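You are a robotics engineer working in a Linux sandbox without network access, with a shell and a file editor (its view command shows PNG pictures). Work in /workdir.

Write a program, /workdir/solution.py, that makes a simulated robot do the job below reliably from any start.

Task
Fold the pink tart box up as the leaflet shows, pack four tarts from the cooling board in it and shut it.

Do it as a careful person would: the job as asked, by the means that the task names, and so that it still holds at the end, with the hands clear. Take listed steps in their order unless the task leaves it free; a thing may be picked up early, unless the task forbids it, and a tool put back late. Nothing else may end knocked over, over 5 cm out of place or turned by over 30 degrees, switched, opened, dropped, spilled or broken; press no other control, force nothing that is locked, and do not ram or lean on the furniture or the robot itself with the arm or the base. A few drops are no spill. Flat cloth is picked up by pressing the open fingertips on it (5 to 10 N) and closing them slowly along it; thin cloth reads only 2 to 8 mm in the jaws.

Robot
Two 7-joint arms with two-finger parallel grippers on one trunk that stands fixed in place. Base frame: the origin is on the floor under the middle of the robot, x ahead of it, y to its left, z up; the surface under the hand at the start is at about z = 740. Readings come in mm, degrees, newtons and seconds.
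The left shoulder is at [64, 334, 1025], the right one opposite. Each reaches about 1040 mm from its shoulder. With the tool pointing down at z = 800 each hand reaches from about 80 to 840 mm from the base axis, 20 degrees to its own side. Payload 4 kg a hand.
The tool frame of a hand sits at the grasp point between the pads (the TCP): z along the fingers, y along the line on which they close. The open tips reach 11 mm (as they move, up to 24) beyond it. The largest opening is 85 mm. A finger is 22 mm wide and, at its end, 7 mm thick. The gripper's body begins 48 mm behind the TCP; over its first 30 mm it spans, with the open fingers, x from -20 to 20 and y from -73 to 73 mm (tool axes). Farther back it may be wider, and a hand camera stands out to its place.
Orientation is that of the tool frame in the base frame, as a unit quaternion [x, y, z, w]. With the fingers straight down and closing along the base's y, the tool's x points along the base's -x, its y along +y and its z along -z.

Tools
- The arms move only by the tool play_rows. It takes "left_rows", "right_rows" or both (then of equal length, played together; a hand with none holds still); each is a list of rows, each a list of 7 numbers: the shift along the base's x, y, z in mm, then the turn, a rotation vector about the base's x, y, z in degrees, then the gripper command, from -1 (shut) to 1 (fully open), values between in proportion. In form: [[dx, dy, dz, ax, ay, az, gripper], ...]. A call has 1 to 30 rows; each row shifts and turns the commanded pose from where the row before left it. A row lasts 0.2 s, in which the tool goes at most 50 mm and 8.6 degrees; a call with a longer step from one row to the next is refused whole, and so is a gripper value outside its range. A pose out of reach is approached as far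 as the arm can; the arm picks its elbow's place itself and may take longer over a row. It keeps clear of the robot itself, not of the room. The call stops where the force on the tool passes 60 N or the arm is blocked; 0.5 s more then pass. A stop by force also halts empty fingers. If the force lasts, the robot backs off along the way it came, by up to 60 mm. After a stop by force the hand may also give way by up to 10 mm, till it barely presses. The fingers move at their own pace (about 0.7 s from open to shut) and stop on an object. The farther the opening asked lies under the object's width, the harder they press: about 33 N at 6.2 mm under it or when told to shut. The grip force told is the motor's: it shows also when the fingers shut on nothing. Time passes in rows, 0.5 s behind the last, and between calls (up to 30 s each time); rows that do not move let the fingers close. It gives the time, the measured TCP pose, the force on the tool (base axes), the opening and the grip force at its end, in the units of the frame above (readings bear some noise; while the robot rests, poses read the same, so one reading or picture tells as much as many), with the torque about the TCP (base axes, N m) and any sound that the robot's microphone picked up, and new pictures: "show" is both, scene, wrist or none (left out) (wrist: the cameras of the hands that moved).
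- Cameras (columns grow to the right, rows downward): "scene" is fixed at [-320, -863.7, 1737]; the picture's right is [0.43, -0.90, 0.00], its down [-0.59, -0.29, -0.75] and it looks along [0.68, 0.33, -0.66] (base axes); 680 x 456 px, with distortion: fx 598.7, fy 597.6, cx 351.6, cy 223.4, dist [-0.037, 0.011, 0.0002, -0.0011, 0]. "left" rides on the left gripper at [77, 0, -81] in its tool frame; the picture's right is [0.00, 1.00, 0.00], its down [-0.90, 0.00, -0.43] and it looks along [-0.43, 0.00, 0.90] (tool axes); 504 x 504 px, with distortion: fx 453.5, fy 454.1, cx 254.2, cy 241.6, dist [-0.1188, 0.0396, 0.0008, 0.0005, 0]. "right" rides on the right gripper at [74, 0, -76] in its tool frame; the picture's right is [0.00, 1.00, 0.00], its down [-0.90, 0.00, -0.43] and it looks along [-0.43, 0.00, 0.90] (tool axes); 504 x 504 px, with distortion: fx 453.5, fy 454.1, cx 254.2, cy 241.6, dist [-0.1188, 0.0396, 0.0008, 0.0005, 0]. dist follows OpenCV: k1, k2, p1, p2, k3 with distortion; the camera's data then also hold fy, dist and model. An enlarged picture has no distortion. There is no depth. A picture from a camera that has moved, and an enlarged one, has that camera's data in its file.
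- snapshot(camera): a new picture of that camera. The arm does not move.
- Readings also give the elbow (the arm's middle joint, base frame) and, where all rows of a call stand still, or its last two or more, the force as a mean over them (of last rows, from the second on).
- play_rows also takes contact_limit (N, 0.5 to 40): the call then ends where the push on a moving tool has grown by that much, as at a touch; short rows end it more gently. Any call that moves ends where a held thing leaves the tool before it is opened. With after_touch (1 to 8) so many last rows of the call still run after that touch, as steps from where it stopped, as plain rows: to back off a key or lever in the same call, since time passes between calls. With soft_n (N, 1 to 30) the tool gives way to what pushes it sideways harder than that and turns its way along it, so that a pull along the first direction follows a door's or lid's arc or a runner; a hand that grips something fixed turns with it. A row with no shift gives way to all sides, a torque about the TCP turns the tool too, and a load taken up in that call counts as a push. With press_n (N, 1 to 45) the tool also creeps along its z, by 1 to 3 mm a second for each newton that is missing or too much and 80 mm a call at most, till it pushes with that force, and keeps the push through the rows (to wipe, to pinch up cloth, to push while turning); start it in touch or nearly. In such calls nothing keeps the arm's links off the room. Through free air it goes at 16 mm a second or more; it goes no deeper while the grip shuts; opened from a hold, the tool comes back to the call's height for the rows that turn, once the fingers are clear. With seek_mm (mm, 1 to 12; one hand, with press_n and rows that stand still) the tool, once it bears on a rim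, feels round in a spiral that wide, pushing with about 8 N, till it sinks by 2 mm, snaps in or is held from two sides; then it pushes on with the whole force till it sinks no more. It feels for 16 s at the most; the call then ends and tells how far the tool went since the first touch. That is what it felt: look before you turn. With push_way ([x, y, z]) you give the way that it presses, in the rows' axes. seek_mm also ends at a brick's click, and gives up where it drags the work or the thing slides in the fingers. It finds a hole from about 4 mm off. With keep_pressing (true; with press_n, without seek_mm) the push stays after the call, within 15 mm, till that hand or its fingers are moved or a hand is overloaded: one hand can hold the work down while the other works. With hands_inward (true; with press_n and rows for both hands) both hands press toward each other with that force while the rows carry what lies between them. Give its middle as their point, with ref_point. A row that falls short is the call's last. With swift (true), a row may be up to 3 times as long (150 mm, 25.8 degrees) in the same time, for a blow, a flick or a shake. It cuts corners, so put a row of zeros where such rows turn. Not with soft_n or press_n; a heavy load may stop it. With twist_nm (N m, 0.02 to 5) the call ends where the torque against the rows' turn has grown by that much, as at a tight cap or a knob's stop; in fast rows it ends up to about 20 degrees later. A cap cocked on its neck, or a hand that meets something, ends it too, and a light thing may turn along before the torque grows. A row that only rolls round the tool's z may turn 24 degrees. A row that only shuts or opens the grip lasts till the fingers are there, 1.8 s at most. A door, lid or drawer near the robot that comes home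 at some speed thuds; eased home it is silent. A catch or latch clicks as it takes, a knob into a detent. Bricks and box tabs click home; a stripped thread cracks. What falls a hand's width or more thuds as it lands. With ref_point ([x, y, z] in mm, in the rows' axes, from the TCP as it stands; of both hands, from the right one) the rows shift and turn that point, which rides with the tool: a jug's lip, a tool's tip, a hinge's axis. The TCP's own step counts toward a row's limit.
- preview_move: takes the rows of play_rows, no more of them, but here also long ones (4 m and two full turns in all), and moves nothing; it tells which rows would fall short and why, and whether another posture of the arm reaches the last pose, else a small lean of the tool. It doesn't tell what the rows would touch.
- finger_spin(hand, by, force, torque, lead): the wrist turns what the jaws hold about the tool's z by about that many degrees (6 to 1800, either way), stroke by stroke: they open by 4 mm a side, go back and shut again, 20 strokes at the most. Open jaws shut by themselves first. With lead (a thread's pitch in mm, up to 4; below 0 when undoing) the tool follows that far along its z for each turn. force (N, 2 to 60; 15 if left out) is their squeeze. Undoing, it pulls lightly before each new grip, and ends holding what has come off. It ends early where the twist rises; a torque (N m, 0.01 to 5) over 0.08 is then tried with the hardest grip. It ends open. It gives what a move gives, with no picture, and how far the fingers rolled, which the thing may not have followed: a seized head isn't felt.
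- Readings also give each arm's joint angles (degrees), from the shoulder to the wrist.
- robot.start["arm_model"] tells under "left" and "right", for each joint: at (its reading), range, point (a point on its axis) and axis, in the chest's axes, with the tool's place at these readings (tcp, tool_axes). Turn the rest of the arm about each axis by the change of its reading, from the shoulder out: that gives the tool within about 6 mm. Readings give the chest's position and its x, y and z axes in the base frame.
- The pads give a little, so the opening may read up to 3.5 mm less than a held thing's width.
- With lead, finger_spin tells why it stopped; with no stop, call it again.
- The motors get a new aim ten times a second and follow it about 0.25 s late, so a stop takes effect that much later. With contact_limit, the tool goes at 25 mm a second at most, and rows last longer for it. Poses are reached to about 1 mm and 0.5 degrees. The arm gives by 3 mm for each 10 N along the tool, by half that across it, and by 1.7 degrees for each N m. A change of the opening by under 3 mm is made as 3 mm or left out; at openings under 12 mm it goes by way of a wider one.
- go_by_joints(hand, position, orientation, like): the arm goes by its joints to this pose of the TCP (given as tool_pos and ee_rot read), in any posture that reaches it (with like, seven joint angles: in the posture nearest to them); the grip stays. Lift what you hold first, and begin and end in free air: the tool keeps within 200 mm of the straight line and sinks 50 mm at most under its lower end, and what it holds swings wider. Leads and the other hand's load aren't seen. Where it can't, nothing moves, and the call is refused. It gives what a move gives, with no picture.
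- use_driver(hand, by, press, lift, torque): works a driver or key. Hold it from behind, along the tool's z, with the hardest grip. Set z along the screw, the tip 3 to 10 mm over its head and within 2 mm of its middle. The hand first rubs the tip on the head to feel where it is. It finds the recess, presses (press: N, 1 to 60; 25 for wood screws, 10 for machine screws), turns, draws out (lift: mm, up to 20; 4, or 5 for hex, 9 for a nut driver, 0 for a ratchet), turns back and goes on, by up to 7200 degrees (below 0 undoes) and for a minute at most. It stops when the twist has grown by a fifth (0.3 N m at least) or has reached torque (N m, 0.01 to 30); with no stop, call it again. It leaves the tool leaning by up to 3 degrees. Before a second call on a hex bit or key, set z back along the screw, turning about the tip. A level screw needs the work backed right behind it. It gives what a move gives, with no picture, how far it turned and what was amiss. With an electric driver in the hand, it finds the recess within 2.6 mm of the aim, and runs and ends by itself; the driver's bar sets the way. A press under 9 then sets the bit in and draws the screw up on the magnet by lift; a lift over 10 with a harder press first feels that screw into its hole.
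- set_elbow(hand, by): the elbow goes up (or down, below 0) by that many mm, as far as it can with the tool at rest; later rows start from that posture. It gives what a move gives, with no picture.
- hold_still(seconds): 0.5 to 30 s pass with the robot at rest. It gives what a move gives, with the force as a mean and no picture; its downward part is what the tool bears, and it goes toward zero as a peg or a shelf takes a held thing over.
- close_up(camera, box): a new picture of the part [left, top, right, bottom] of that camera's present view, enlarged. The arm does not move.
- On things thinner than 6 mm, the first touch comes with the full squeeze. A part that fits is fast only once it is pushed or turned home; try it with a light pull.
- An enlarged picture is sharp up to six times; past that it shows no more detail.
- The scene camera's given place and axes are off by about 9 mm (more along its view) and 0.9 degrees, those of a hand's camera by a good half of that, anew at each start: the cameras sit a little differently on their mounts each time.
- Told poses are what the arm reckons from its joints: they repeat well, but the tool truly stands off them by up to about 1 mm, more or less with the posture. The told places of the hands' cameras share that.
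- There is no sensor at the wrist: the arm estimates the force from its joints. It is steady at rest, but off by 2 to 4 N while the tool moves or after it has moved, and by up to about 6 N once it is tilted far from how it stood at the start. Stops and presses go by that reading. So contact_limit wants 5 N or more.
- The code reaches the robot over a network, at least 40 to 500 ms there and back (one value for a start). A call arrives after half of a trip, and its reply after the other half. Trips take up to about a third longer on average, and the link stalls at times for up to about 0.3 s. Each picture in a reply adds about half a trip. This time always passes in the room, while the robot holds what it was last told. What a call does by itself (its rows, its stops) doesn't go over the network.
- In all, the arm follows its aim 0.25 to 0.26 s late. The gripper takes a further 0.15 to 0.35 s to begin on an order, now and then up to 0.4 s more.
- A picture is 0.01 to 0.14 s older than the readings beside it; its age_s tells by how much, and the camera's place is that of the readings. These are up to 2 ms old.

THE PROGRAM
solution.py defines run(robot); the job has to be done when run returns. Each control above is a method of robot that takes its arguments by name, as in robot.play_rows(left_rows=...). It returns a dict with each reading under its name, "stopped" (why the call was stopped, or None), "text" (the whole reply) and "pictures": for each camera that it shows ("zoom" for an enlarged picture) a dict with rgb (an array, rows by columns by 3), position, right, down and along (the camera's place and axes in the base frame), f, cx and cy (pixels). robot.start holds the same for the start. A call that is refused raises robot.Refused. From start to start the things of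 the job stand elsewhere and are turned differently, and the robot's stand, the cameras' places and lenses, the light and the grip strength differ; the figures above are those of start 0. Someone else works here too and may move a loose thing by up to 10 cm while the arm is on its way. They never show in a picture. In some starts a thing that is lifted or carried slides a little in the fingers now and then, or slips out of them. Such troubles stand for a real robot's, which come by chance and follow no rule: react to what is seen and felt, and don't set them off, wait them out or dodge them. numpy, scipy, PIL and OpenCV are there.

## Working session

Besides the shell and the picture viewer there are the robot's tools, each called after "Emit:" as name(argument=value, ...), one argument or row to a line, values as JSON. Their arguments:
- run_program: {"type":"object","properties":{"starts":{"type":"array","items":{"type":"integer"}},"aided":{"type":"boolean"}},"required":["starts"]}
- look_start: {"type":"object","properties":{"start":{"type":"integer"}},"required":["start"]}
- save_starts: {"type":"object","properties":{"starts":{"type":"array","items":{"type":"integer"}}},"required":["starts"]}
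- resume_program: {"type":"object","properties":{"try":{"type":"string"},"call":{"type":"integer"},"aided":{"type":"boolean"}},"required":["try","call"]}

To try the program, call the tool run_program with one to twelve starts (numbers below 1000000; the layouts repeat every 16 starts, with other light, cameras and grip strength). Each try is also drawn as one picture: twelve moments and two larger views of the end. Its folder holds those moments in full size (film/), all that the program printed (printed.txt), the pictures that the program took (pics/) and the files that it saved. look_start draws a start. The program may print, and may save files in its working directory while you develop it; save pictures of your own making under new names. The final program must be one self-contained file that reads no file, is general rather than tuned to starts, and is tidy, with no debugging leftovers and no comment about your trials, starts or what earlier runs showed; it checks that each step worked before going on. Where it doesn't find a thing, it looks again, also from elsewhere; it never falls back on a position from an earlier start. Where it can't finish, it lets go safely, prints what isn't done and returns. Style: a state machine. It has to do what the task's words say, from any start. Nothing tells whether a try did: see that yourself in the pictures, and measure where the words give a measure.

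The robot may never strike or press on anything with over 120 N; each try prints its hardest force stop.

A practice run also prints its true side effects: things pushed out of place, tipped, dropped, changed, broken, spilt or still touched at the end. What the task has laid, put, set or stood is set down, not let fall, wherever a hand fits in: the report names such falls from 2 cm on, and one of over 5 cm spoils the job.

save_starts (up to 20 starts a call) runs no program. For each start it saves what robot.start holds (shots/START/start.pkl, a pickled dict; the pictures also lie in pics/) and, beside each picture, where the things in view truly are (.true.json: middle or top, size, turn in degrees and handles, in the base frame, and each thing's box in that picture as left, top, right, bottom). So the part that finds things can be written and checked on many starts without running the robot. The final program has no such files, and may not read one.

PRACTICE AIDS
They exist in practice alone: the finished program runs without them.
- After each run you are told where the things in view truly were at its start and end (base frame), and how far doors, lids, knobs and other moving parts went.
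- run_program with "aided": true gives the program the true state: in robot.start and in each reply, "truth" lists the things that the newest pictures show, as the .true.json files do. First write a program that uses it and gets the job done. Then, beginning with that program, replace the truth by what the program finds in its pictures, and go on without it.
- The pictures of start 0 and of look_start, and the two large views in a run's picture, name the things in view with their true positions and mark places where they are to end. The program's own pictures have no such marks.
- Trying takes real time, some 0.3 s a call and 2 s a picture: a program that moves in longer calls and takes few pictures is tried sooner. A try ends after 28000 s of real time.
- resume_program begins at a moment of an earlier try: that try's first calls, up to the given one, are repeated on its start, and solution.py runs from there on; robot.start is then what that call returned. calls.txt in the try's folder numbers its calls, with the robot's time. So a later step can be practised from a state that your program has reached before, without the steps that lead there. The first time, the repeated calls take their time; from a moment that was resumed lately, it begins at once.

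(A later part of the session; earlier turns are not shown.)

```bash
cd /workdir && sed -n 1,470p src/e_job.py
```

```text
# --------------------------------------------------------------------------------- the job

CAMERA, GAZE = vec(75, 0, -78), vec(-0.43, 0, 0.9)
HOLDING_FORCES, SPRING_BACK = (34, 28, 23), 0.6
Fold = namedtuple('Fold', 'least rest peak utmost')
FOLDS = {'side': Fold(86, 91, 155, 172), 'front ear': Fold(77, 83, 146, 172),
         'back ear': Fold(88, 93, 162, 172), 'wing': Fold(91, 96, 162, 172), 'flap': Fold(54, 65, 115, 126)}
LATCHED = {'front wall': 90.0, 'wall top': 84.0, 'inner wall': 96.0, 'left side': 90.0,
           'right side': 90.0, 'left front ear': 90.0, 'right front ear': 90.0}
ROLL_WAY = [((-150, 62), (-178, 28)), ((-100, 73), (-128, 36)), ((-53, 75), (-84, 35)),
            ((-41, 56), (-83, 33)), ((-42, 34), (-83, 25)), ((-53, 19), (-84, 18)),
            ((-60, 11), (-84, 11))]
FLAT_PINCH = 10.4
TART_TOP, TART_RADIUS, BOARD = 16.0, 26.0, 10.0
TART_GRIP, LOW_CARRY, HIGH_CARRY = 45.5, 34 + TART_TOP, 52 + TART_TOP
SLOTS = [vec(x, y, CARD + TART_TOP) for x, y in ((32, -32), (-32, 32), (-32, -32), (32, 32))]
GOALS = {'fold_right_side': 'folding up the sides', 'fold_back_ears': 'folding in the ears',
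         'roll_front': 'latching the front wall', 'fold_back_wall': 'raising the back wall',
         'fold_lid': "folding the lid's wings and flap", 'check_box': 'packing four tarts',
         'shut_lid': 'shutting the lid'}
AGAIN = {'survey': 'find_box', 'place_box': 'find_box', 'calibrate': 'place_box',
         'find_tart': 'check_box', 'pick_tart': 'check_box',
         'place_tart': 'check_box', 'stow_box': 'shut_lid'}


def nearest_to(rays):
    """The point nearest to these (eye, direction) rays, and by how much it misses them."""
    across = [np.eye(3) - np.outer(way, way) for _, way in rays]
    point = np.linalg.solve(sum(across), sum(part @ eye for part, (eye, _) in zip(across, rays)))
    return point, max(np.linalg.norm(part @ (point - eye)) for part, (eye, _) in zip(across, rays))


def lid_front(lid):
    """With the back wall upright, as (y, z): the front end of the lid's outer face, the lid's
    direction and its inward normal."""
    along, inward = vec(*cos_sin(90 + lid)), vec(*cos_sin(180 + lid))
    return vec(81.5, 44.7) + along * PANELS['lid'].length - inward * CARD / 2, along, inward


def straddling(lid, ahead):
    """Fingertip places astride the lid's front fold: one on the lid, one against the flap."""
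    front, along, inward = lid_front(lid)
    return front + along * (ahead - 37.5), front + along * ahead + inward * 19


def pressing(lid, rise):
    """Fingertip places with one tip on the lid and the other lifted clear in front."""
    on_lid = straddling(lid, -9)[0]
    return on_lid, on_lid + vec(*cos_sin(180 - rise)) * 42


def mount_spreads(camera):
    return {(camera, k): spread for k, spread in enumerate((5, 5, 10, 0.7, 0.7, 0.7))}


class Job:
    """The states of the job. Each one returns the name of the next or raises Failure."""

    def __init__(self, robot):
        self.robot, self.readings = robot, dict(robot.start)
        self.left, self.right = (Arm(robot, self.readings, side) for side in ('left', 'right'))
        self.left.other, self.right.other = self.right, self.left
        self.sight = Sight(740.0)
        self.state = self.sight.state
        self.table = None
        self.after_placing, self.rubs = 'calibrate', Counter()
        self.board = self.tart = self.slot = self.carrier = self.source = self.in_hand = None
        self.tarts = []

    @property
    def box(self):
        return self.sight.box

    # ---- looking

    def picture(self, camera):
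        picture = self.robot.snapshot(camera=camera)['pictures'][camera]
        view = View(camera, picture, [corners for arm in (self.left, self.right)
                                      for corners in arm.outline(whole=arm.side != camera)])
        view.mount(self.state)
        return view

    def picture_of(self, arm, target, distance, roll=0, tilt=25):
        """A picture of a base frame point from a distance, the tool rolled and tilted about so."""
        home = arm.homeward(BASE, target)

        def pose(lean):
            axes = tool(lean[0], home + lean[1], home + 180 + roll)
            return Pose(target - axes @ (CAMERA + distance * GAZE), axes, WIDE)

        leans = itertools.product(range(0, 61, 5), roll * np.linspace(0, 1, 5))
        arm.travel(BASE, pose(min(leans, key=lambda lean: (
            abs(lean[0] - tilt) + 0.2 * abs(lean[1] - roll) + 3 * arm.strain(BASE, [pose(lean)], 670)))))
        return self.picture(arm.side)

    def upright(self, points):
        """Axes for the right hand, as upright as its reach to these box frame points allows."""
        home = self.right.homeward(self.box, vec(*points[0]))
        return self.right.stance(self.box, points, (0, 0, 26), (home, home, home), 180)

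    def station(self, arm, y):
        """The pose from which a hand looks at the box round y, clear of the other hand."""
        if arm is self.right:
            point = vec(-65, y, 200)
            axes = self.upright([point])
        else:
            point = vec(115, y, 185)
            axes = arm.stance(self.box, [point], (45, 35, 55), (0, -35, 25))
        return backed(Pose(point, axes, WIDE), TIP)

    def look(self, arm, y):
        """Look at the box from the hand's station, and from elsewhere if it is not seen there."""
        arm.rise(self.box, 130)
        for shift in (0, 70, -70):
            arm.travel(self.box, self.station(arm, y + shift))
            view = self.picture(arm.side)
            if self.sight.track(view):
                break
        else:
            raise Astray('the box was not recognised')
        for holder in (self.left, self.right):
            if holder.holding:
                position, axes, _ = holder.pose(self.box)
                if np.linalg.norm((position + lowest_point(axes))[:2] - holder.holding) > 14:
                    raise Failure('the box has slid under the holding fingers')
        return view

    @contextmanager
    def working_on(self, arm, y, *ranges):
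        """Measure the hinges after the work. If it fails, later pictures search for them."""
        self.sight.unsure = ranges
        yield
        self.look(arm, y)
        self.sight.unsure = ()

    def calibrate_on(self, views, spread):
        """Fit the box's place and the cameras' mounts to several views."""
        before, free = dict(self.state), {'x': spread, 'y': spread, 'yaw': spread / 3}
        for view in views:
            free.update(mount_spreads(view.camera))
        if min(self.sight.fit(views, free, (24, 16, 10, 6, 3, 2, 2))) < 0.5:
            self.state.clear()
            self.state.update(before)
            raise Failure('the views of the box disagree')

    def park(self, arm):
        if arm is self.left:
            point = vec(190, -70, 150)
            axes = arm.stance(self.box, [point], (40, 20, 55), (0, -20, 40))
        else:
            point = vec(-20, 235, 270)
            axes = self.upright([point])
        if np.linalg.norm(arm.pose(self.box).position - point) > 20:
            arm.rise(self.box, 130)
            arm.travel(self.box, Pose(point, axes))
        if abs(arm.read('joint angles')[2]) > 100:
            arm.straighten()

    def approach(self, arm, frame, way):
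        """Travel to the first of these poses, in a posture from which the others are in reach."""
        if not arm.reaches(frame, way):
            self.park(arm)
            if not arm.reaches(frame, way):
                arm.straighten(turn_over=True)
        arm.travel(frame, way[0])

    def stand_aside(self):
        """Take the left hand away from the table."""
        arm, point = self.left, vec(300, 300, self.state['z'] + 310)
        if np.linalg.norm(arm.pose().position - point) > 20:
            aside = Pose(point, tool(20, arm.homeward(BASE, point)))
            if self.table is None:
                arm.travel(BASE, aside)
            else:
                self.approach(arm, BASE, [aside])

    def edge_at(self, y):
        """The box frame x of the table's edge at this y."""
        inside, further = self.table.frame.from_base(self.box.to_base([(0, y, 0), (1, y, 0)]))[:, 0]
        return -inside / (further - inside)

    def placed_within(self, tolerance):
        return all(abs(self.edge_at(y) - OVERHANG_EDGE) < tolerance for y in (-130, 130))

    # ---- touching

    def probe(self, frame, pose):
        """Lower the shut right fingers onto the surface that they would just touch in this pose.
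        Returns its height in the base frame."""
        arm = self.right
        arm.move(frame, [shifted(pose, 0, 0, 9)])
        for depth in (3, 7, 11):
            arm.move(frame, [shifted(pose, 0, 0, -depth), PAUSE], step=6)
            found = arm.pose(frame)
            if found.position[2] > pose.position[2] - depth + 1.2:
                return frame.origin[2] + found.position[2] + (TIP_CORNERS @ found.axes.T)[:, 2].min()
        raise Failure('the fingers found no surface')

    def touch_table(self, frame, pose):
        """Returns the height in this frame at which the right fingers meet the bare table."""
        height = self.probe(frame, pose)
        if height > self.state['z'] + 2:
            raise Failure('the fingers came down on something')
        return height - frame.origin[2]

    def hold(self, arm, x, y, tilt, toward):
        """Press the card onto the table with shut fingers, and keep pressing."""
        if arm.holding == (x, y):
            return
        self.park(arm.other)
        self.look(arm, y)
        if not self.placed_within(18):
            raise Astray('the box has left its place at the edge')
        points = [(x, y, 0), (x, y, 90)]
        if arm is self.right:
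            axes = arm.stance(self.box, points, (tilt, 0, tilt), (toward, toward, toward), 180)
        else:
            axes = arm.stance(self.box, points, (tilt, tilt - 4, tilt + 4), (toward, toward - 10, toward + 10))
        spot = Pose(vec(x, y, CARD) - lowest_point(axes), axes, 0)
        self.approach(arm, self.box, [shifted(spot, 0, 0, 90), spot])
        self.press_down(arm, spot)
        arm.holding = x, y

    def press_down(self, arm, spot):
        """Press on a spot and ease the sideways drag. An arm that is far stretched and gives too
        much presses less."""
        box = self.box
        if arm.touches(box, shifted(spot, 0, 0, 2.5), 10):
            raise Failure('the holding fingers met something on their way down')
        before = arm.force(box)
        for force in HOLDING_FORCES:
            press = dict(press_n=force, push_way=[0, 0, -1], keep_pressing=True)
            try:
                arm.move(box, [PAUSE] * 6, **press)
                drag = (arm.force(box) - before) * (0.35, 0.35, 0)
                arm.move(BASE, [Pose(arm.position + box.axes @ drag), PAUSE, PAUSE], **press)
                break
            except Failure as failure:
                if 'blocked' not in str(failure) or force == HOLDING_FORCES[-1]:
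                    raise
        arm.settle()
        if abs(arm.pose(box).position[2] - spot.position[2]) > 5:
            raise Failure('the holding fingers are not on the card')

    def overfold(self, arm, crease, axes, start, peak):
        """Carry a panel on to its peak angle, making up for the arm's give, and let it set."""
        box, radius = self.box, crease.length - 7
        way = [crease.touch(axes, angle, radius) for angle in np.arange(peak, start, -8.0)[::-1]]
        give = crease.directions(peak)[1] * (0.62, 0.62, 0.33)
        force = 4.0
        arm.move(box, way + [shifted(way[-1], *(give * force))], step=10)
        for _ in range(4):
            force = np.clip(force + 1.5 * (peak - crease.angle_at(arm.pose(box))), 0, 22)
            arm.move(box, [shifted(way[-1], *(give * force)), PAUSE, PAUSE])
        arm.wait(3)
        back = [crease.touch(axes, peak - less, radius) for less in (15, 35, 55, 70)]
        arm.move(box, back + [shifted(back[-1], *(crease.out * 25 + UP * 50))])

    def fold(self, name, arm, y, stroke, *also):
        """Repeat a stroke until the panel is seen to rest where it should. A stroke returns whether
        it reached the peak angle; after one that did, the next goes further."""
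        least, rest, peak, utmost = next(fold for kind, fold in FOLDS.items() if name.endswith(kind))
        scans = [{hinge: np.arange(-55 if 'ear' in hinge else 0, 125, 3)} for hinge in (name, *also)]
        peaked = False
        for attempt in range(6):
            angle = self.state[name]
            if angle >= least:
                return
            if attempt == 5:
                raise Failure(f'the {name} does not stay folded')
            if peaked and angle > least - 25:
                peak = min(peak + (rest - angle) / SPRING_BACK, utmost)
            with self.working_on(arm, y, *scans):
                peaked = stroke(arm, name, angle, peak)
                self.state[name] = rest

    def lift_from_below(self, arm, name, angle, peak):
        """Fold a panel that overhangs the table."""
        box, panel = self.box, PANELS[name]
        x, y = panel.hinge[0], panel.hinge[1] - 10
        crease = Crease((x, y, CARD / 2), panel.out, UP, panel.length)
        axes = arm.stance(box, [(x - 30, y, 20), (x + 75, y, -10), (x + 75, y, 80)],
                          (50, 46, 56), (0, -35, 25))
        start = angle - (10 if angle < 20 else 20)
        under = crease.touch(axes, start, panel.length - 8)._replace(opening=0)
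        self.approach(arm, box, [shifted(under, 40, 0, 90), shifted(under, 30, 0, 0), under,
                                 crease.touch(axes, peak, panel.length - 7)])
        arm.move(box, [shifted(under, 30, 0, 0)])
        if arm.touches(box, under, 10):
            raise Failure(f'the finger could not get under the {name}')
        self.overfold(arm, crease, axes, start, peak)
        return True

    def lift_by_edge(self, arm, name, angle, peak):
        """Rub a flat panel's edge up off the table, in line with the holding hand, then fold the
        panel on beside that hand."""
        box, panel = self.box, PANELS[name]
        along = np.abs(np.cross(panel.out, UP))
        first, second = {'left side': (-50, 45), 'left wing': (195, 232), 'flap': (-10, -20)}[name]
        foot, out, length = panel.hinge * np.abs(panel.out), panel.out, panel.length
        floor = 0.0

        def stance(place):
            points = [foot + along * place + out * (length + 10) + UP * z for z in (0, 110)]
            return arm.stance(box, points, (0, -10, 26), [bearing(along)] * 3, bearing(out))

        def at_edge(place, reach, z):
            corners = TIP_CORNERS @ axes.T
            position = foot + along * (place - corners.mean(0) @ along)
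            return Pose(position + out * (reach - (corners @ out).min())
                        + UP * (z + floor - corners[:, 2].min()), axes, 0)

        def on_arc(place, degrees, squeeze, sink=0):
            c, s = cos_sin(degrees)
            return at_edge(place, length * c - squeeze, length * s - 1 - degrees / 15 - sink)

        if angle < 14:
            axes = stance(first)
            arm.travel(box, at_edge(first, length + 8, 175))
            floor = self.touch_table(box, at_edge(first, length + 8, 0))
            most = min(14 + self.rubs[name], 16)
            self.rubs[name] += 1
            arm.move(box, [at_edge(first, length + 8, -2), on_arc(first, 0, 1, 1),
                           on_arc(first, 0, most, 1), PAUSE], step=5)
            way = [on_arc(first, a, np.interp(a, (18, 40), (most, 7))) for a in (3, 7, 12, 18, 24, 32, 40, 48)]
            arm.move(box, way + [PAUSE], step=8)
            slipped = (arm.pose(box).position - way[-1].position) @ out < 2
            arm.move(box, [at_edge(first, length + 8, 0.7 * length)])
            if slipped:
                arm.rise(box, 190)
                return False
        axes = stance(second)
        if angle >= 14:
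            arm.travel(box, at_edge(second, length + 8, 175))
        arm.move(box, [at_edge(second, length + 8, 0.7 * length), at_edge(second, length + 8, 6)])
        arm.move(box, [on_arc(second, a, 3, 6.5) for a in range(24, 73, 8)], step=10)
        crease = Crease(foot + along * second + UP * CARD / 2, out, UP, length)
        self.overfold(arm, crease, axes, 88, peak)
        arm.rise(box, 190)
        return True

    def swing_ear(self, arm, name, angle, peak):
        """Swing an ear of a standing side inward. Past the right angle the push would unfold the
        side, so there the fingers drag the ear downward."""
        box, panel = self.box, PANELS[name]
        sign = np.sign(panel.hinge[0])
        x = sign * (76.4 + 30 / np.tan(np.radians(self.state[panel.parent])))
        axes = arm.stance(box, [(sign * 115, 1.45 * panel.hinge[1], 20)], (0, -10, 20), [90] * 3,
                          180 - 75 * panel.out[1])

        def at(degrees, z):
            crease = Crease((x, panel.hinge[1], z), panel.out, (-sign, 0, 0), panel.length, top=44)
            return crease.touch(axes, degrees, panel.length - 12)._replace(opening=0)

        way = [at(a, np.interp(a, (95, peak), (21, 13))) for a in np.linspace(angle - 25, peak, 20)]
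        self.approach(arm, box, [backed(way[0], 145), *way[::6]])
        arm.move(box, [backed(way[0], 35)])
        if arm.touches(box, way[0], 8):
            raise Failure(f'the finger came down on the {name}')
        arm.move(box, way[1:], step=20)
        arm.wait(5)
        arm.move(box, [at(a, 11) for a in np.linspace(peak, 60, 6)[1:]] + [shifted(at(60, 11), 0, 0, 155)])
        return True

    def raise_wall(self, name, seconds):
        """The left hand lifts the front or back wall upright by its overhanging end."""
        arm, box, panel = self.left, self.box, PANELS[name]
        front, y = name == 'front wall', panel.hinge[1]
        radii, ends, length = ((82, 36), (63, 52), 94) if front else ((28, 22), (68, 62), 44)
        leans = ((50, 46, 56), (0, -75, 5)) if front else ((58, 54, 62), (-20, -30, -15))
        outermost = max(ends[0], self.edge_at(y + panel.out[1] * radii[0]) + 17)
        axes = arm.stance(box, [(ends[1], y, 35), (outermost + 45, y + panel.out[1] * radii[0], 0),
                                (outermost + 45, y + panel.out[1] * radii[0], 80)], *leans)

        def at(angle):
            x = np.interp(angle, (25, 60), (outermost, ends[1]))
            crease = Crease((x, y, CARD / 2), panel.out, UP, length, right=77)
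            return crease.touch(axes, angle, np.interp(angle, (40, 78), radii))._replace(opening=0)

        self.approach(arm, box, [shifted(at(0), 50, 0, 90), shifted(at(-8), 40, 0, 0), at(-8), at(90)])
        arm.move(box, [shifted(at(-8), 40, 0, 0)])
        if arm.touches(box, at(-8), 10):
            raise Failure(f'the finger could not get under the {name}')
        arm.move(box, [at(angle) for angle in np.linspace(0, 94.5, 14)], step=9)
        arm.wait(seconds)
        arm.move(box, [at(70), at(45), at(20), shifted(at(20), 50, 0, 0), shifted(at(20), 50, 0, 90)])
        self.state.update({name: 50.0} if front else {name: 35.0, 'lid': -11.0})

    def lean_jaws(self, places, x, lean, most):
        """The least lean from the one given with which the left jaws reach all these places."""
        return min(range(lean, most + 1, 2), key=lambda tried: tried + 3 * self.left.strain(
            self.box, [jaws(*place, x, tried) for place in places]))

    def roll_inner_wall(self, lean):
        """The open left jaws raise the front wall and roll the inner wall over the ears."""
        arm, box = self.left, self.box
        way = [jaws(*place, 20, lean) for place in ROLL_WAY]
        self.approach(arm, box, [shifted(way[0], 0, -35, 65), *way])
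        arm.move(box, [shifted(way[0], 0, -25, 10), way[0]])
        arm.move(box, way[1:4], step=8, swing=5)
        for pose in way[4:]:
            arm.move(box, [pose, PAUSE, PAUSE], step=6, swing=5)

    def pinch_inner_wall(self, lean):
        """Pinch the inner wall flat against the ears. Its tabs rub on the base, so the jaws rock
        to ease them along and then take a new, lower bite."""
        arm, box = self.left, self.box

        def pinching(z, gap, rock=0, opening=0):
            return jaws(vec(-84, z) + vec(*cos_sin(rock)) * gap, (-84, z), 20, lean)._replace(opening=opening)

        arm.move(box, [pinching(16, 18)] + [PAUSE] * 3)
        for z in (16, 9, 9, 9):
            for gap, rock in ((17, 6), (13, 10), (10, 0)):
                arm.move(box, [pinching(z, gap, rock)] + [PAUSE] * 3, step=3, swing=2)
            gap = max(arm.read('width'), 10)
            arm.move(box, [Pose(opening=gap + 5)] + [PAUSE] * 3)
            arm.move(box, [pinching(7, gap, 0, gap + 5), PAUSE], step=5)
            arm.move(box, [pinching(7, 10)] + [PAUSE] * 6)
            if arm.read('width') < FLAT_PINCH:
                break
        arm.move(box, [Pose(opening=13)] + [PAUSE] * 3)
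        arm.move(box, [Pose(opening=35), PAUSE, PAUSE, shifted(pinching(7, 10, 0, 35), 20, 0, 70)])

    def seat_tabs(self):
        arm, box = self.left, self.box
        axes = arm.stance(box, [(0, -78, 47), (0, -78, 80)], (30, 24, 46), (0, -20, 20))
        seat = Pose(vec(0, -78, 47) - lowest_point(axes), axes, 0)
        arm.travel(box, shifted(seat, 0, 0, 30))
        arm.move(box, [seat])
        arm.move(box, [PAUSE] * 10, press_n=14, push_way=[0, 0, -1])

    # ---- tarts

    @staticmethod
    def tart_pose(top, axes, opening=None):
        """The pose that has the fingertips round a tart, low on its wall."""
        share = np.degrees(np.arccos(min(-axes[2, 2], 1))) / 45
        grip = vec(-3 * share, 0, tip_length(50) - 10.5 + 2.5 * share)
        return Pose(top - UP * 0.5 - axes @ grip, axes, opening)

    def finger_room(self, top, axes):
        """How far the open fingers round a tart stay from the box's walls and the other tarts."""
        fingers = top + np.outer((-38, 38), axes[:, 1])
        walls = np.abs((np.abs(self.box.from_base(fingers)[:, :2]) - (76, 79)).max(1)) - CARD
        others = [np.linalg.norm((fingers - other)[:, :2], axis=1) - TART_RADIUS for other in self.tarts
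                  if np.linalg.norm((other - top)[:2]) > TART_RADIUS]
        return np.min([walls, *others])

    def grasp(self, top):
        """The hand that reaches a tart with the least tilt and with room for its fingers, as
        (effort, arm, tool axes)."""
        options = []
        for arm, aside in itertools.product((self.right, self.left), range(-75, 91, 15)):
            toward = arm.homeward(BASE, top) + aside
            effort = (2 * (arm is self.left) + np.linalg.norm(top - arm.shoulder) / 200 + abs(aside) / 10
                      + 4 * max(13 - self.finger_room(top, tool(0, toward)), 0))
            for tilt in range(0, 55, 2):
                pose = self.tart_pose(top, tool(tilt, toward))
                strain = arm.strain(BASE, [pose, shifted(pose, 0, 0, 40)], 705)
                options.append((effort + tilt + strain, arm, pose.axes))
                if strain == 0:
                    break
        return min(options, key=lambda option: option[0])

    def sight_tart(self, arm, top):
        """The ray from the hand's camera to the tart that is nearest to this place."""
        view = self.picture(arm.side)
```

```bash
cd /workdir && sed -n 470,902p src/e_job.py
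```

```text
        view = self.picture(arm.side)
        seen = [found for _, found in find_tarts(view, top, 45)]
        if not seen:
            raise Failure('the tart is no longer there')
        return view.eye, min(seen, key=lambda found: np.linalg.norm(found - top))

    def holding_at(self, top, axes):
        """The pose that has the held tart's top at this base frame place."""
        return Pose(top - axes @ self.in_hand, axes)

    def carry(self, *way, step=20):
        """Move the held tart's top through these base frame places with the tool in these axes."""
        self.carrier.move(BASE, [self.holding_at(top, axes) for top, axes, _ in way] + [PAUSE], step, swing=6)

    def set_down(self, top, axes):
        arm = self.carrier
        self.carry(Pose(top + UP, axes), step=6)
        self.carrier = None
        arm.move(BASE, [Pose(opening=58), PAUSE, PAUSE])
        arm.rise(self.box, 130)

    def put_back(self):
        """Return the held tart to where it was taken from."""
        (position, axes, _), (source, source_axes, _) = self.carrier.pose(), self.source
        top, high = position + axes @ self.in_hand, self.state['z'] + HIGH_CARRY
        self.carry(Pose(vec(*top[:2], high), axes), Pose(vec(*source[:2], high), source_axes))
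        self.set_down(source, source_axes)

    def see_held_tart(self):
        """Check that the tart is held and see where it sits."""
        arm = self.carrier
        if arm.read('finger_force') < 0.6:
            self.carrier = None
            raise Failure('the tart is not in the fingers')
        view, (position, axes, _) = self.picture(arm.side), arm.pose()
        top = position + axes @ self.in_hand
        for _, found in find_tarts(view, top, 12, 1.0):
            if np.linalg.norm(found - top) < 14:
                self.in_hand = (found - position) @ axes

    # ---- states

    def find_box(self):
        self.stand_aside()
        views = []
        for spot in (None, (560, -450), (620, -100), (620, 200), (400, -650)):
            if spot is not None:
                views.append(self.picture_of(self.right, vec(*spot, self.state['z']), 520, tilt=35))
            scene = self.picture('scene')
            self.state.update(x=600.0, y=-200.0, yaw=0.0)
            if self.sight.locate([scene, *views], 560, range(0, 360, 4)) > 0.45:
                return 'survey' if self.table is None else 'place_box'
        raise Failure('the box was not found')

    def survey(self):
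        """Feel the table's height through the blank, calibrate the right camera and map the table."""
        arm = self.right
        views = [self.picture_of(arm, self.box.to_base((30, 70, 0)), 470)]
        if self.sight.locate(views, 140, range(-40, 41, 2)) < 0.45:
            raise Failure('the box is not where it was seen')
        box, axes = self.box, self.upright([(20, 55, 0), (20, 55, 60)])
        spot = Pose(vec(20, 55, CARD) - lowest_point(axes), axes, 0)
        arm.travel(box, shifted(spot, 0, 0, 50))
        arm.touches(box, shifted(spot, 0, 0, -40), 7, step=3)
        self.state['z'] = self.probe(box, arm.pose(box)._replace(opening=0)) - CARD
        arm.rise(box, 120)
        for x, y, distance, roll in ((0, 0, 310, 75), (40, -170, 450, 0), (40, 260, 450, 0),
                                     (0, 110, 310, -75)):
            views.append(self.picture_of(arm, self.box.to_base((x, y, 0)), distance, roll))
        self.calibrate_on(views, 15)
        self.table = Table(self.sight, views)
        return 'place_box'

    def place_box(self):
        arm = self.right
        self.stand_aside()
        for count in range(16):
            view = self.picture_of(arm, self.box.to_base((0, 55, 0)), 400)
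            if not self.sight.track(view):
                raise Failure('the box was lost while it was pushed')
            pusher = Pusher(self.sight, self.table, arm)
            if self.placed_within(6 + count / 3) and abs(pusher.place[0].imag - pusher.goal) < 14 + 2 * count:
                return self.after_placing
            push = pusher.plan()
            frame = Frame((*self.table.frame.origin[:2], self.state['z']), self.table.frame.yaw)
            start = Pose(push.start - lowest_point(push.axes), push.axes, 0)
            arm.travel(frame, shifted(start, 0, 0, 70))
            z = self.touch_table(frame, start) - 0.7 if push.start[0] < 0 else -7
            end = shifted(start, *(push.direction * push.length + UP * z))
            arm.move(frame, [shifted(start, 0, 0, z)])
            arm.move(frame, [end, PAUSE], step=8)
            arm.move(frame, [shifted(end, *(-10 * push.direction + UP * lift)) for lift in (1, 70)])
            self.state['x'], self.state['y'], _ = frame.to_base(push.result[0])
            self.state['yaw'] = frame.yaw + push.result[1]
        raise Failure('the box could not be pushed to the edge')

    def calibrate(self):
        views = [self.picture_of(self.right, self.box.to_base((0, y, 0)), 300, roll, 10)
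                 for y, roll in ((110, -75), (-20, 75), (0, -30))]
        self.park(self.right)
        for y in (-50, 40):
            self.left.travel(self.box, self.station(self.left, y))
            views.append(self.picture('left'))
        self.park(self.left)
        self.calibrate_on(views, 3)
        return 'fold_right_side'

    def fold_right_side(self):
        self.hold(self.right, -25, 20, 8, 180)
        self.look(self.left, -20)
        self.fold('right side', self.left, -20, self.lift_from_below, 'right front ear', 'right back ear')
        return 'fold_left_side'

    def fold_left_side(self):
        self.hold(self.left, 10, -58, 38, -36)
        self.look(self.right, 0)
        self.fold('left side', self.right, 0, self.lift_by_edge, 'left front ear', 'left back ear')
        return 'fold_back_ears'

    def fold_back_ears(self):
        self.hold(self.left, 10, -58, 38, -36)
        for ear in ('left back ear', 'right back ear'):
            self.fold(ear, self.right, 20, self.swing_ear)
        return 'fold_front_ears'

    def fold_front_ears(self):
        if self.left.strain(self.box, [Pose(vec(-120, -115, 45), tool())]) == 0:
            arm = self.left
            self.hold(self.right, 0, 58, 28, 90)
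        else:
            arm = self.right
            self.hold(self.left, 0, 58, 39, 18)
        self.look(arm, -20)
        for ear in ('left front ear', 'right front ear'):
            self.fold(ear, arm, -20, self.swing_ear)
        return 'roll_front'

    def roll_front(self):
        arm = self.left
        self.hold(self.right, 0, 45, 14, 125)
        self.look(arm, -60)
        if self.state['front wall'] < 44:
            with self.working_on(arm, -60, {'front wall': range(0, 90, 2)}):
                self.raise_wall('front wall', 4)
        if self.state['front wall'] < 44:
            raise Failure('the front wall did not rise')
        curls = {'front wall': range(18, 91, 6), 'wall top': (0, 26, 54, 80), 'inner wall': range(-28, 101, 32)}
        with self.working_on(arm, -40, curls):
            lean = self.lean_jaws(ROLL_WAY, 20, 30, 42)
            self.roll_inner_wall(lean)
            self.pinch_inner_wall(lean)
            self.seat_tabs()
            self.state.update(LATCHED)
        if self.state['front wall'] < 83 or arm.clicks < 2:
            self.sight.unsure = [curls]
            raise Failure('the tabs did not click into their slots')
        self.state.update(LATCHED)
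        return 'fold_back_wall'

    def fold_back_wall(self):
        self.hold(self.right, -20, -25, 8, 180)
        self.look(self.left, 110)
        with self.working_on(self.left, 110, {'back wall': range(70)}):
            self.raise_wall('back wall', 1)
        if self.state['back wall'] < 12:
            raise Failure('the back wall did not rise')
        return 'fold_lid'

    def fold_lid(self):
        self.hold(self.right, -20, -25, 8, 180)
        arm, box, radius = self.left, self.box, 88
        axes = arm.stance(box, [(5, 170, 0), (5, 110, 110), (65, 104, 140)], (40, 34, 52), (-5, -30, 10))
        way = [Pose(vec(5, 81.5, CARD) + vec(0, *cos_sin(angle)) * radius - lowest_point(axes), axes, 0)
               for angle in np.linspace(75, 0, 11)]
        self.approach(arm, box, [shifted(way[0], 60, 0, 50), *way[::5]])
        arm.move(box, way[:1])
        arm.move(box, way[1:-1], step=12)
        self.press_down(arm, way[-1])
        self.state['back wall'] = self.state['lid'] = 0.0
        self.right.rise(box, 200)
        self.look(self.right, 200)
        self.fold('left wing', self.right, 200, self.lift_by_edge)
        self.fold('flap', self.right, 275, self.lift_by_edge)
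        self.state.update({'back wall': 7.0, 'lid': -9.0})
        return 'fold_right_wing'

    def fold_right_wing(self):
        self.hold(self.right, -20, 215, 8, 180)
        self.look(self.left, 190)
        self.fold('right wing', self.left, 190, self.lift_from_below)
        return 'raise_lid'

    def raise_lid(self):
        self.hold(self.right, -20, -25, 8, 180)
        self.look(self.left, 110)
        with self.working_on(self.left, 80, {'back wall': range(70)}):
            self.raise_wall('back wall', 5)
        if self.state['back wall'] < 25:
            raise Failure('the lid did not stay up')
        return 'check_box'

    def check_box(self):
        """See which places in the box are filled, and choose the next one. A tart that lies across
        two places is moved first."""
        self.park(self.left)
        view = self.look(self.right, 0)
        if not self.placed_within(35):
            raise Astray('the box has left its place at the edge')
        self.tarts = [top for _, top in find_tarts(view, self.box.to_base((0, 0, CARD + TART_TOP)), 60)]
        inside = [top for top in map(self.box.from_base, self.tarts) if np.abs(top[:2]).max() < 66]
        inside.sort(key=lambda top: min(np.linalg.norm(slot - top) for slot in SLOTS))

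        def free_of(tops):
            return [slot for slot in SLOTS if all(np.linalg.norm(slot - top) > 52 for top in tops)]

        piled = any(np.linalg.norm(a - b) < 47 for a, b in itertools.combinations(inside, 2))
        if not piled and len(inside) >= 4:
            return 'shut_lid'
        if not piled and len(inside) + len(free_of(inside)) >= 4:
            self.slot = free_of(inside)[0]
            return 'find_tart'
        stray = inside.pop()
        self.tart = self.box.to_base(stray)
        self.slot = min(free_of(inside) or SLOTS, key=lambda slot: np.linalg.norm(slot - stray))
        return 'pick_tart'

    def find_tart(self):
        """Choose a tart. The nearest is kept for the last place, where the tool cannot lean."""
        level = UP * (BOARD + TART_TOP)
        middle = self.box.origin + level

        def outside(view):
            tops = [top for _, top in find_tarts(view, middle, 600, 2.0)]
            return [top for top in tops if np.abs(self.box.from_base(top)[:2]).max() > 90]

        def guesses():
            if self.board is not None:
                yield self.board
            self.park(self.right)
            yield from outside(self.picture('scene'))[:2]
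            yield from self.box.to_base(level + [(-40, -300, 0), (-220, -260, 0), (-220, -60, 0)])

        for guess in guesses():
            self.tarts = outside(self.picture_of(self.right, guess, 420, tilt=20))
            if self.tarts:
                tops = sorted(self.tarts, key=lambda top: self.grasp(top)[0])
                self.board, self.tart = np.mean(tops, 0), tops[min(1, len(tops) - 1)]
                return 'pick_tart'
        raise Failure('no tart was found')

    def pick_tart(self):
        """Fix the tart's place from two views and check it in a third before gripping it."""
        top, rays = self.tart, []
        _, arm, axes = self.grasp(top)
        opening = 70 if self.finger_room(top, axes) > 12 else 61
        self.park(arm.other)
        for side in (-55, 0):
            pose = backed(self.tart_pose(top, axes, opening), 80)
            self.approach(arm, BASE, [shifted(pose, *(axes[:, 1] * side + UP * 25)), backed(pose, -80)])
            eye, top = self.sight_tart(arm, top)
            rays.append((eye, unit(top - eye)))
        top, gap = nearest_to(rays)
        if gap > 2.5 or not -4 < top[2] - self.state['z'] - TART_TOP < BOARD + 13:
            raise Failure('the tart moved while it was looked at')
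        pose = self.tart_pose(top, axes, opening)
        arm.move(BASE, [shifted(pose, 0, 0, 30), PAUSE])
        if np.linalg.norm(self.sight_tart(arm, top)[1] - top) > 6:
            raise Failure('the tart moved while the hand came down')
        if arm.touches(BASE, pose, 6):
            raise Failure('the fingers came down on something')
        self.carrier, self.source, self.in_hand = arm, Pose(top, axes), (top - pose.position) @ axes
        arm.move(BASE, [Pose(opening=TART_GRIP), PAUSE, PAUSE])
        self.carry(Pose(vec(*top[:2], self.state['z'] + LOW_CARRY), axes), step=10)
        self.see_held_tart()
        return 'place_tart'

    def place_tart(self):
        arm, box, slot = self.carrier, self.box, self.slot
        here = arm.pose(box)
        top = here.position + here.axes @ self.in_hand
        lean = 45 if slot[0] * slot[1] > 0 else bearing(-slot)
        axes = turn(UP * wrap(lean + 180 - bearing(here.axes[:, 0]))) @ here.axes
        shares = np.linspace(0, 1, 200)
        line = top + shares[:, None] * (slot - top)
        gate = line[np.argmax(np.abs(line[:, :2]).max(1) < 118)]
        spin = turn_vector(axes @ here.axes.T)
        self.carry(Pose(box.to_base((*gate[:2], LOW_CARRY)), box.axes @ turn(spin / 2) @ here.axes))
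        self.see_held_tart()
        self.carry(Pose(box.to_base((*gate[:2], HIGH_CARRY)), box.axes @ turn(spin / 2) @ here.axes),
                   Pose(box.to_base((*slot[:2], HIGH_CARRY)), box.axes @ axes))
        self.see_held_tart()
        if arm.touches(BASE, self.holding_at(box.to_base(slot + UP * 25), box.axes @ axes), 6):
            raise Failure('the tart met something on its way into the box')
        self.set_down(box.to_base(slot), box.axes @ axes)
        return 'check_box'

    def shut_lid(self):
        left, right = self.left, self.right
        if self.sight.unsure:
            self.look(right, 0)
            if not self.placed_within(35):
                raise Astray('the box has left its place at the edge')
        box = self.box
        self.park(right)
        self.sight.unsure = [{'back wall': range(12, 93, 4), 'lid': range(-12, 97, 4)}]
        places = (-60, 29), (-96, 29)
        pinch = jaws(*places, 44, self.lean_jaws([places], 44, 55, 61))
        self.approach(left, box, [shifted(pinch, 0, 0, 50), pinch])
        left.move(box, [pinch, Pose(opening=0), PAUSE])
        if not 5 < left.read('width') < 16:
            raise Failure('the front wall is not between the fingers')
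        axes, back, lid = tool(20, 90, 180), self.state['back wall'], self.state['lid']

        def pushing(back, lid):
            out = vec(0, *cos_sin(back))
            hinge = vec(-35, 81.5, CARD / 2) + out * PANELS['back wall'].length
            crease = Crease(hinge, out, (0, -out[2], out[1]), 155)
            return crease.touch(axes, lid, np.interp(lid, (0, 60), (135, 105)))._replace(opening=0)

        right.travel(box, shifted(pushing(back - 8, lid), 0, 20, 130))
        right.move(box, [shifted(pushing(back - 8, lid), 0, 20, 0)])
        right.move(box, [pushing(angle, lid) for angle in np.linspace(back, 90, 12)], step=20)
        right.move(box, [pushing(90, angle) for angle in np.linspace(min(lid, 50), 50, 10)], step=15)
        left.move(box, [Pose(opening=24), PAUSE, PAUSE, backed(pinch, 50)._replace(opening=24)])
        right.move(box, [pushing(90, angle) for angle in (55, 59, 63)], step=10)
        self.state.update({'back wall': 90.0, 'lid': 60.0})
        lean = self.lean_jaws([straddling(62, 16), straddling(81.5, -9), pressing(90, 8)], 35, 35, 47)
        first = jaws(*straddling(62, 16), 35, lean)
        beside = [backed(Pose(vec(x, -78, z), first.axes, 24), TIP) for x, z in ((112, 105), (108, 165))]
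        left.move(box, beside + [backed(first, 60), PAUSE], step=25, swing=5)
        left.move(box, [backed(first, 10)])
        left.move(box, [first], step=8)
        prop = tool(15, 90)
        prop = Pose(vec(0, 84.5, 28) - prop @ vec(11, 0, tip_length(WIDE)), prop, WIDE)
        right.move(box, [shifted(pushing(90, 63), 0, 25, 40), Pose(prop.position + (-35, 45, 110))])
        right.travel(box, shifted(prop, 0, 45, 80))
        right.move(box, [shifted(prop, 0, 20, 0)])
        right.move(box, [prop], step=8)
        left.move(box, [jaws(*straddling(*at), 35, lean) for at in ((62, 4), (65, -9))] + [PAUSE], step=5)
        left.move(box, [jaws(*straddling(at, -9), 35, lean) for at in (70, 74, 78, 81.5)] + [PAUSE], step=6)
        left.move(box, [jaws(*pressing(*at), 35, lean) for at in ((81.5, -5), (82, 8))] + [PAUSE],
                  step=6, swing=5)
        for angle in (86, 90):
            left.move(box, [jaws(*pressing(angle, 8), 35, lean), PAUSE, PAUSE], step=6)
        left.wait(5)
        left.rise(box, 110)
        right.move(box, [shifted(prop, 0, 25, 0), shifted(prop, 0, 25, 170)])
        self.state.update({'back wall': 88.0, 'lid': 91.0, 'flap': 86.0})
        return 'stow_box'

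    def stow_box(self):
        """Check that the lid stays shut, and push the box wholly onto the table."""
        arm = self.left
        self.park(self.right)
        for _ in range(4):
            self.look(arm, 0)
            if self.state['back wall'] < 82 or self.state['back wall'] + self.state['lid'] < 176:
                raise Failure('the lid is not shut')
            box, lack = self.box, 90 - min(self.edge_at(-84), self.edge_at(84))
            if lack < 9:
                return 'done'
            y = np.clip(self.edge_at(-84) - self.edge_at(84), -30, 30)
            axes = arm.stance(box, [(78 - lack, y, 23), (110, y, 80)], (50, 46, 56), (0, -15, 15))
            wall = Crease((76.4, y, CARD / 2), (1, 0, 0), UP, 44).touch(axes, 90, 23)._replace(opening=0)
            self.approach(arm, box, [shifted(wall, 25, 0, 60), wall, shifted(wall, -lack, 0, 0)])
            arm.move(box, [shifted(wall, 12, 0, 0)])
            arm.move(box, [shifted(wall, -lack, 0, 0), PAUSE], step=6)
            arm.move(box, [shifted(wall, 15 - lack, 0, 0), shifted(wall, 25 - lack, 0, 70)])
            self.state['x'], self.state['y'], _ = box.to_base((-lack, 0, 0))
        raise Failure('the box could not be pushed back from the edge')

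    # ---- the machine

    def withdraw(self, arm):
        """Set down what a hand holds and take it out of the work."""
        arm.settle()
        if arm is self.carrier:
            self.put_back()
        elif not arm.holding:
            if 3 < arm.read('width') < 25:
                arm.move(BASE, [Pose(opening=32), PAUSE])
            if arm.pose(self.box).position[2] < 120:
                arm.move(BASE, [backed(Pose(arm.position, arm.axes), 60)], step=15)
        arm.rise(self.box, 200)

    def make_room(self, arm):
        """Move a hand that is in free air away from the other one."""
        arm.settle()
        if arm.pose(self.box).position[2] > 120:
            arm.move(BASE, [Pose(arm.position + 100 * unit((arm.position - arm.other.position) * (1, 1, 0)))])

    def recover(self):
        """Take both hands out of the work, the holding one last, and then park them."""
        arms = sorted((self.left, self.right), key=lambda arm: arm.holding is not None)
        actions = [(self.withdraw, arm) for arm in arms]
        if self.table is not None:
            actions += [(self.park, self.right), (self.park, self.left)]
        for action, arm in actions:
            for hindered in (False, True):
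                try:
                    if hindered:
                        self.make_room(arm.other)
                    action(arm)
                    break
                except (Failure, self.robot.Refused) as failure:
                    print(f'While letting go: {failure}')

    def step(self, state):
        return getattr(self, state)()

    def run(self, state='find_box'):
        failures, reached = Counter(), 0
        while state != 'done':
            if state in GOALS:
                reached = list(GOALS).index(state)
            try:
                state = self.step(state)
            except (Failure, self.robot.Refused) as failure:
                print(f'{state}: {failure}')
                failures[state] += 1
                self.recover()
                if failures[state] > 3:
                    print('Not done:', ', '.join(list(GOALS.values())[reached:]))
                    return
                if isinstance(failure, Astray):
                    self.after_placing, state = state, 'place_box'
                else:
                    state = AGAIN.get(state, state)
        self.recover()


def run(robot):
    Job(robot).run()
```

```bash
cd /workdir && grep "^==\|FAIL" runs/066_start34/log.txt | cut -c1-170; grep -n "touches" runs/066_start34/log.txt | grep raise_wall | cut -c1-230 | head -14
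```

```text
== c0 t0 find_box err[645.0, 78.0, 0.0] -175.0   | 
== c3 t7 survey err[10.6, -6.8, 0.0] 1.0   | 
== c23 t46 place_box err[0.8, -0.6, 0.7] -0.1  edge 134,157 | 
== c56 t104 calibrate err[0.4, -0.5, 0.7] 0.4  edge 42,40 | 
== c69 t128 fold_right_side err[0.4, -1.0, 0.7] 0.5  edge 42,40 | 
== c93 t171 fold_left_side err[0.0, -0.9, 0.7] -0.2  edge 46,42 | RS90 RBE-32 RFE-32
== c144 t265 fold_back_ears err[-0.5, -0.1, 0.7] 0.5  edge 47,31 | LS96 LBE-44 LFE-44 RS89 RBE-32 RFE-32
== c163 t319 fold_front_ears err[0.3, -0.7, 0.7] -0.0  edge 53,21 | LS83 LBE96 LFE-44 RS84 RBE92 RFE-32
FAILURE fold_front_ears the box has left its place at the edge
== c171 t334 place_box err[-0.2, -0.1, 0.7] -0.3  edge 51,20 | LS83 LBE96 LFE-44 RS84 RBE92 RFE-32
== c181 t351 fold_front_ears err[0.9, 0.2, 0.7] -0.4  edge 44,41 | LS83 LBE96 LFE-44 RS84 RBE92 RFE-32
== c209 t418 roll_front err[0.4, -0.4, 0.7] -0.2  edge 46,42 | LS89 LBE96 LFE87 RS86 RBE92 RFE84
FAILURE roll_front the finger could not get under the front wall
== c235 t466 roll_front err[1.9, 0.5, 0.7] 0.7  edge 44,41 | LS89 LBE96 LFE87 RS86 RBE92 RFE84
FAILURE roll_front the finger could not get under the front wall
== c259 t512 roll_front err[2.1, -0.5, 0.7] 0.4  edge 42,40 | LS89 LBE96 LFE87 RS86 RBE92 RFE84
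== c303 t603 fold_back_wall err[-0.2, -0.4, 0.7] 0.3  edge 43,41 | FW89 WT82 IW97 LS91 LBE96 LFE90 RS90 RBE92 RFE90
== c327 t648 fold_lid err[0.1, -0.5, 0.7] -0.5 BW41/36 LID-11/0 edge 39,46 | FW89 WT82 IW97 BW36 LS91 LBE96 LFE90 RS90 RBE92 RFE90
== c382 t744 fold_right_wing err[0.6, -1.3, 0.7] -0.3 BW7/0 LID-9/0 edge 45,47 | FW89 WT82 IW97 FL64 LS91 LBE96 LFE90 LW97 RS90 RBE92 RFE90
== c407 t789 raise_lid err[-0.3, -2.4, 0.7] 0.0 LID-5/0 FL69/64 edge 44,44 | FW89 WT82 IW97 BW2 FL64 LS91 LBE96 LFE90 LW97 RS90 RBE92 RFE90 RW96
== c429 t832 check_box err[-0.1, -1.7, 0.7] 0.1 BW46/40 LID-9/-1 FL67/64 edge 47,46 | FW89 WT82 IW97 BW40 FL64 LS91 LBE96 LFE90 LW97 RS90 RBE92 RFE90 RW95
== c433 t840 find_tart err[0.6, -0.3, 0.7] -0.0 BW43/40 LID-9/-1 FL67/64 edge 45,45 | FW89 WT82 IW97 BW40 FL64 LS91 LBE96 LFE90 LW97 RS90 RBE92 RFE90 RW95
== c437 t849 pick_tart err[0.6, -0.3, 0.7] -0.0 BW43/40 LID-9/-1 FL67/64 edge 45,45 | FW89 WT82 IW97 BW40 FL64 LS91 LBE96 LFE90 LW97 RS90 RBE92 RFE90 RW95
== c451 t870 place_tart err[0.6, -0.3, 0.7] -0.0 BW43/40 LID-9/-1 FL67/64 edge 45,45 | FW89 WT82 IW97 BW40 FL64 LS91 LBE96 LFE90 LW97 RS90 RBE92 RFE90 RW95
== c459 t884 check_box err[0.6, -0.3, 0.7] -0.0 BW43/40 LID-9/-1 FL67/64 edge 45,45 | FW89 WT82 IW97 BW40 FL64 LS91 LBE96 LFE90 LW97 RS90 RBE92 RFE90 RW95
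== c462 t891 find_tart err[0.9, -0.3, 0.7] -0.0 BW43/40 LID-9/-1 FL67/64 edge 45,45 | FW89 WT82 IW97 BW40 FL64 LS91 LBE96 LFE90 LW97 RS90 RBE92 RFE90 RW95
== c464 t894 pick_tart err[0.9, -0.3, 0.7] -0.0 BW43/40 LID-9/-1 FL67/64 edge 45,45 | FW89 WT82 IW97 BW40 FL64 LS91 LBE96 LFE90 LW97 RS90 RBE92 RFE90 RW95
== c479 t917 place_tart err[0.9, -0.3, 0.7] -0.0 BW43/40 LID-9/-1 FL67/64 edge 45,45 | FW89 WT82 IW97 BW40 FL64 LS91 LBE96 LFE90 LW97 RS90 RBE92 RFE90 RW95
== c487 t930 check_box err[0.9, -0.3, 0.7] -0.0 BW43/40 LID-9/-1 FL67/64 edge 45,45 | FW89 WT82 IW97 BW40 FL64 LS91 LBE96 LFE90 LW97 RS90 RBE92 RFE90 RW95
== c490 t936 find_tart err[0.4, -0.5, 0.7] -0.0 LID-8/-1 FL67/64 edge 45,45 | FW89 WT82 IW97 BW40 FL64 LS91 LBE96 LFE90 LW97 RS90 RBE92 RFE90 RW95
== c492 t940 pick_tart err[0.4, -0.5, 0.7] -0.0 LID-8/-1 FL67/64 edge 45,45 | FW89 WT82 IW97 BW40 FL64 LS91 LBE96 LFE90 LW97 RS90 RBE92 RFE90 RW95
== c506 t962 place_tart err[0.4, -0.5, 0.7] -0.0 LID-8/-1 FL67/64 edge 45,45 | FW89 WT82 IW97 BW40 FL64 LS91 LBE96 LFE90 LW97 RS90 RBE92 RFE90 RW95
== c514 t975 check_box err[0.4, -0.5, 0.7] -0.0 LID-8/-1 FL67/64 edge 45,45 | FW89 WT82 IW97 BW40 FL64 LS91 LBE96 LFE90 LW97 RS90 RBE92 RFE90 RW95
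== c517 t980 find_tart err[0.7, -0.4, 0.7] -0.0 LID-8/-1 FL67/64 edge 45,45 | FW89 WT82 IW97 BW40 FL64 LS91 LBE96 LFE90 LW97 RS90 RBE92 RFE90 RW95
== c519 t983 pick_tart err[0.7, -0.4, 0.7] -0.0 LID-8/-1 FL67/64 edge 45,45 | FW89 WT82 IW97 BW40 FL64 LS91 LBE96 LFE90 LW97 RS90 RBE92 RFE90 RW95
== c533 t1003 place_tart err[0.7, -0.4, 0.7] -0.0 LID-8/-1 FL67/64 edge 45,45 | FW89 WT82 IW97 BW40 FL64 LS91 LBE96 LFE90 LW97 RS90 RBE92 RFE90 RW95
== c541 t1015 check_box err[0.7, -0.4, 0.7] -0.0 LID-8/-1 FL67/64 edge 45,45 | FW89 WT82 IW97 BW40 FL64 LS91 LBE96 LFE90 LW97 RS90 RBE92 RFE90 RW95
== c544 t1020 shut_lid err[0.8, -0.4, 0.7] -0.0 LID-8/-1 FL67/64 edge 45,45 | FW89 WT82 IW97 BW40 FL64 LS91 LBE96 LFE90 LW97 RS90 RBE92 RFE90 RW95
== c570 t1075 stow_box err[-0.2, -0.4, 0.7] -0.0 LBE96/89 LW99/96 edge 45,45 | FW89 WT81 IW98 BW87 LID93 FL86 LS91 LBE89 LFE90 LW96 RS90 RBE89 RFE90 RW95
250:225 t447 touches:721<raise_wall:1341<roll_front:1555 L1 tip[69.6, -164.9, -33.8] F[-1.4, -1.0, 3.0] w0.0g27.1 j7=-54/77/-49/121/173/-3/-70,el382 | box[-0.1, -0.5] -0.3 LS89 LBE96 LFE87 RS86 RBE92 RFE84 STOP stopped in row 1 (l
251:226 t448 touches:721<raise_wall:1341<roll_front:1555 L1 tip[70.0, -165.1, -33.6] F[-0.8, -0.9, 1.9] w0.0g26.9 j7=-54/77/-49/121/173/-3/-69,el383 | box[-0.1, -0.5] -0.3 LS89 LBE96 LFE87 RS86 RBE92 RFE84 STOP stopped in row 1 (l
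252:227 t449 touches:721<raise_wall:1341<roll_front:1555 L1 tip[69.6, -166.0, -33.8] F[-0.8, -0.1, 1.1] w0.0g27.1 j7=-54/77/-49/121/172/-3/-69,el383 | box[-0.1, -0.5] -0.3 LS89 LBE96 LFE87 RS86 RBE92 RFE84 STOP stopped in row 1 (l
253:228 t450 touches:721<raise_wall:1341<roll_front:1555 L1 tip[69.7, -165.6, -33.5] F[-1.0, -1.6, 0.3] w0.0g27.2 j7=-54/77/-49/121/172/-3/-68,el384 | box[-0.1, -0.5] -0.3 LS89 LBE96 LFE87 RS86 RBE92 RFE84 STOP stopped in row 1 (l
254:229 t451 touches:721<raise_wall:1341<roll_front:1555 L1 tip[69.7, -165.7, -33.5] F[-0.7, -1.3, 1.8] w0.0g26.5 j7=-54/77/-49/121/171/-4/-68,el386 | box[-0.1, -0.5] -0.3 LS89 LBE96 LFE87 RS86 RBE92 RFE84 STOP stopped in row 1 (l
276:249 t492 touches:721<raise_wall:1341<roll_front:1555 L1 tip[68.7, -166.2, -35.1] F[0.0, -1.4, 3.2] w0.0g28.5 j7=-54/78/-49/121/173/-3/-70,el381 | box[0.1, -1.6] 0.4 LS89 LBE96 LFE87 RS86 RBE92 RFE84 STOP stopped in row 1 (left
277:250 t493 touches:721<raise_wall:1341<roll_front:1555 L1 tip[69.1, -166.4, -35.7] F[-1.0, -1.1, 1.9] w0.0g29.0 j7=-54/78/-49/122/173/-2/-70,el380 | box[0.1, -1.6] 0.4 LS89 LBE96 LFE87 RS86 RBE92 RFE84 STOP stopped in row 1 (lef
278:251 t494 touches:721<raise_wall:1341<roll_front:1555 L1 tip[69.0, -166.1, -35.5] F[-1.0, -0.9, 1.3] w0.0g29.0 j7=-54/77/-49/122/172/-2/-70,el382 | box[0.1, -1.6] 0.4 LS89 LBE96 LFE87 RS86 RBE92 RFE84 STOP stopped in row 1 (lef
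279:252 t495 touches:721<raise_wall:1341<roll_front:1555 L1 tip[68.8, -166.2, -35.1] F[0.2, -1.5, 2.6] w0.0g28.8 j7=-54/78/-49/122/172/-2/-69,el380 | box[0.1, -1.6] 0.4 LS89 LBE96 LFE87 RS86 RBE92 RFE84 STOP stopped in row 1 (left
280:253 t496 touches:721<raise_wall:1341<roll_front:1555 L1 tip[69.3, -166.0, -35.7] F[-1.1, -0.5, 1.5] w0.0g29.3 j7=-54/78/-49/122/172/-2/-68,el379 | box[0.1, -1.6] 0.4 LS89 LBE96 LFE87 RS86 RBE92 RFE84 STOP stopped in row 1 (lef
302:273 t537 touches:721<raise_wall:1341<roll_front:1555 L1 tip[65.7, -165.8, -34.5] F[5.6, -1.3, 2.5] w0.0g26.9 j7=-54/78/-50/122/173/-2/-71,el380 | box[0.0, -1.1] 0.2 LS89 LBE96 LFE87 RS86 RBE92 RFE84
351:320 t635 touches:721<raise_wall:1341<fold_back_wall:1570 L1 tip[67.9, 101.6, -21.6] F[1.2, -1.2, -0.6] w0.0g29.2 j7=45/69/-24/123/139/80/-167,el439 | box[0.3, -0.9] -0.0 FW89 WT82 IW97 LS91 LBE96 LFE90 RS90 RBE92 RFE90
461:422 t816 touches:721<raise_wall:1341<raise_lid:1603 L1 tip[67.7, 102.9, -22.5] F[0.5, -0.5, 0.0] w0.0g28.5 j7=39/72/-31/123/141/84/-162,el420 | box[-0.3, -1.1] 0.3 FW89 WT82 IW97 BW3 FL64 LS91 LBE96 LFE90 LW97 RS90 RBE92 RFE90
```

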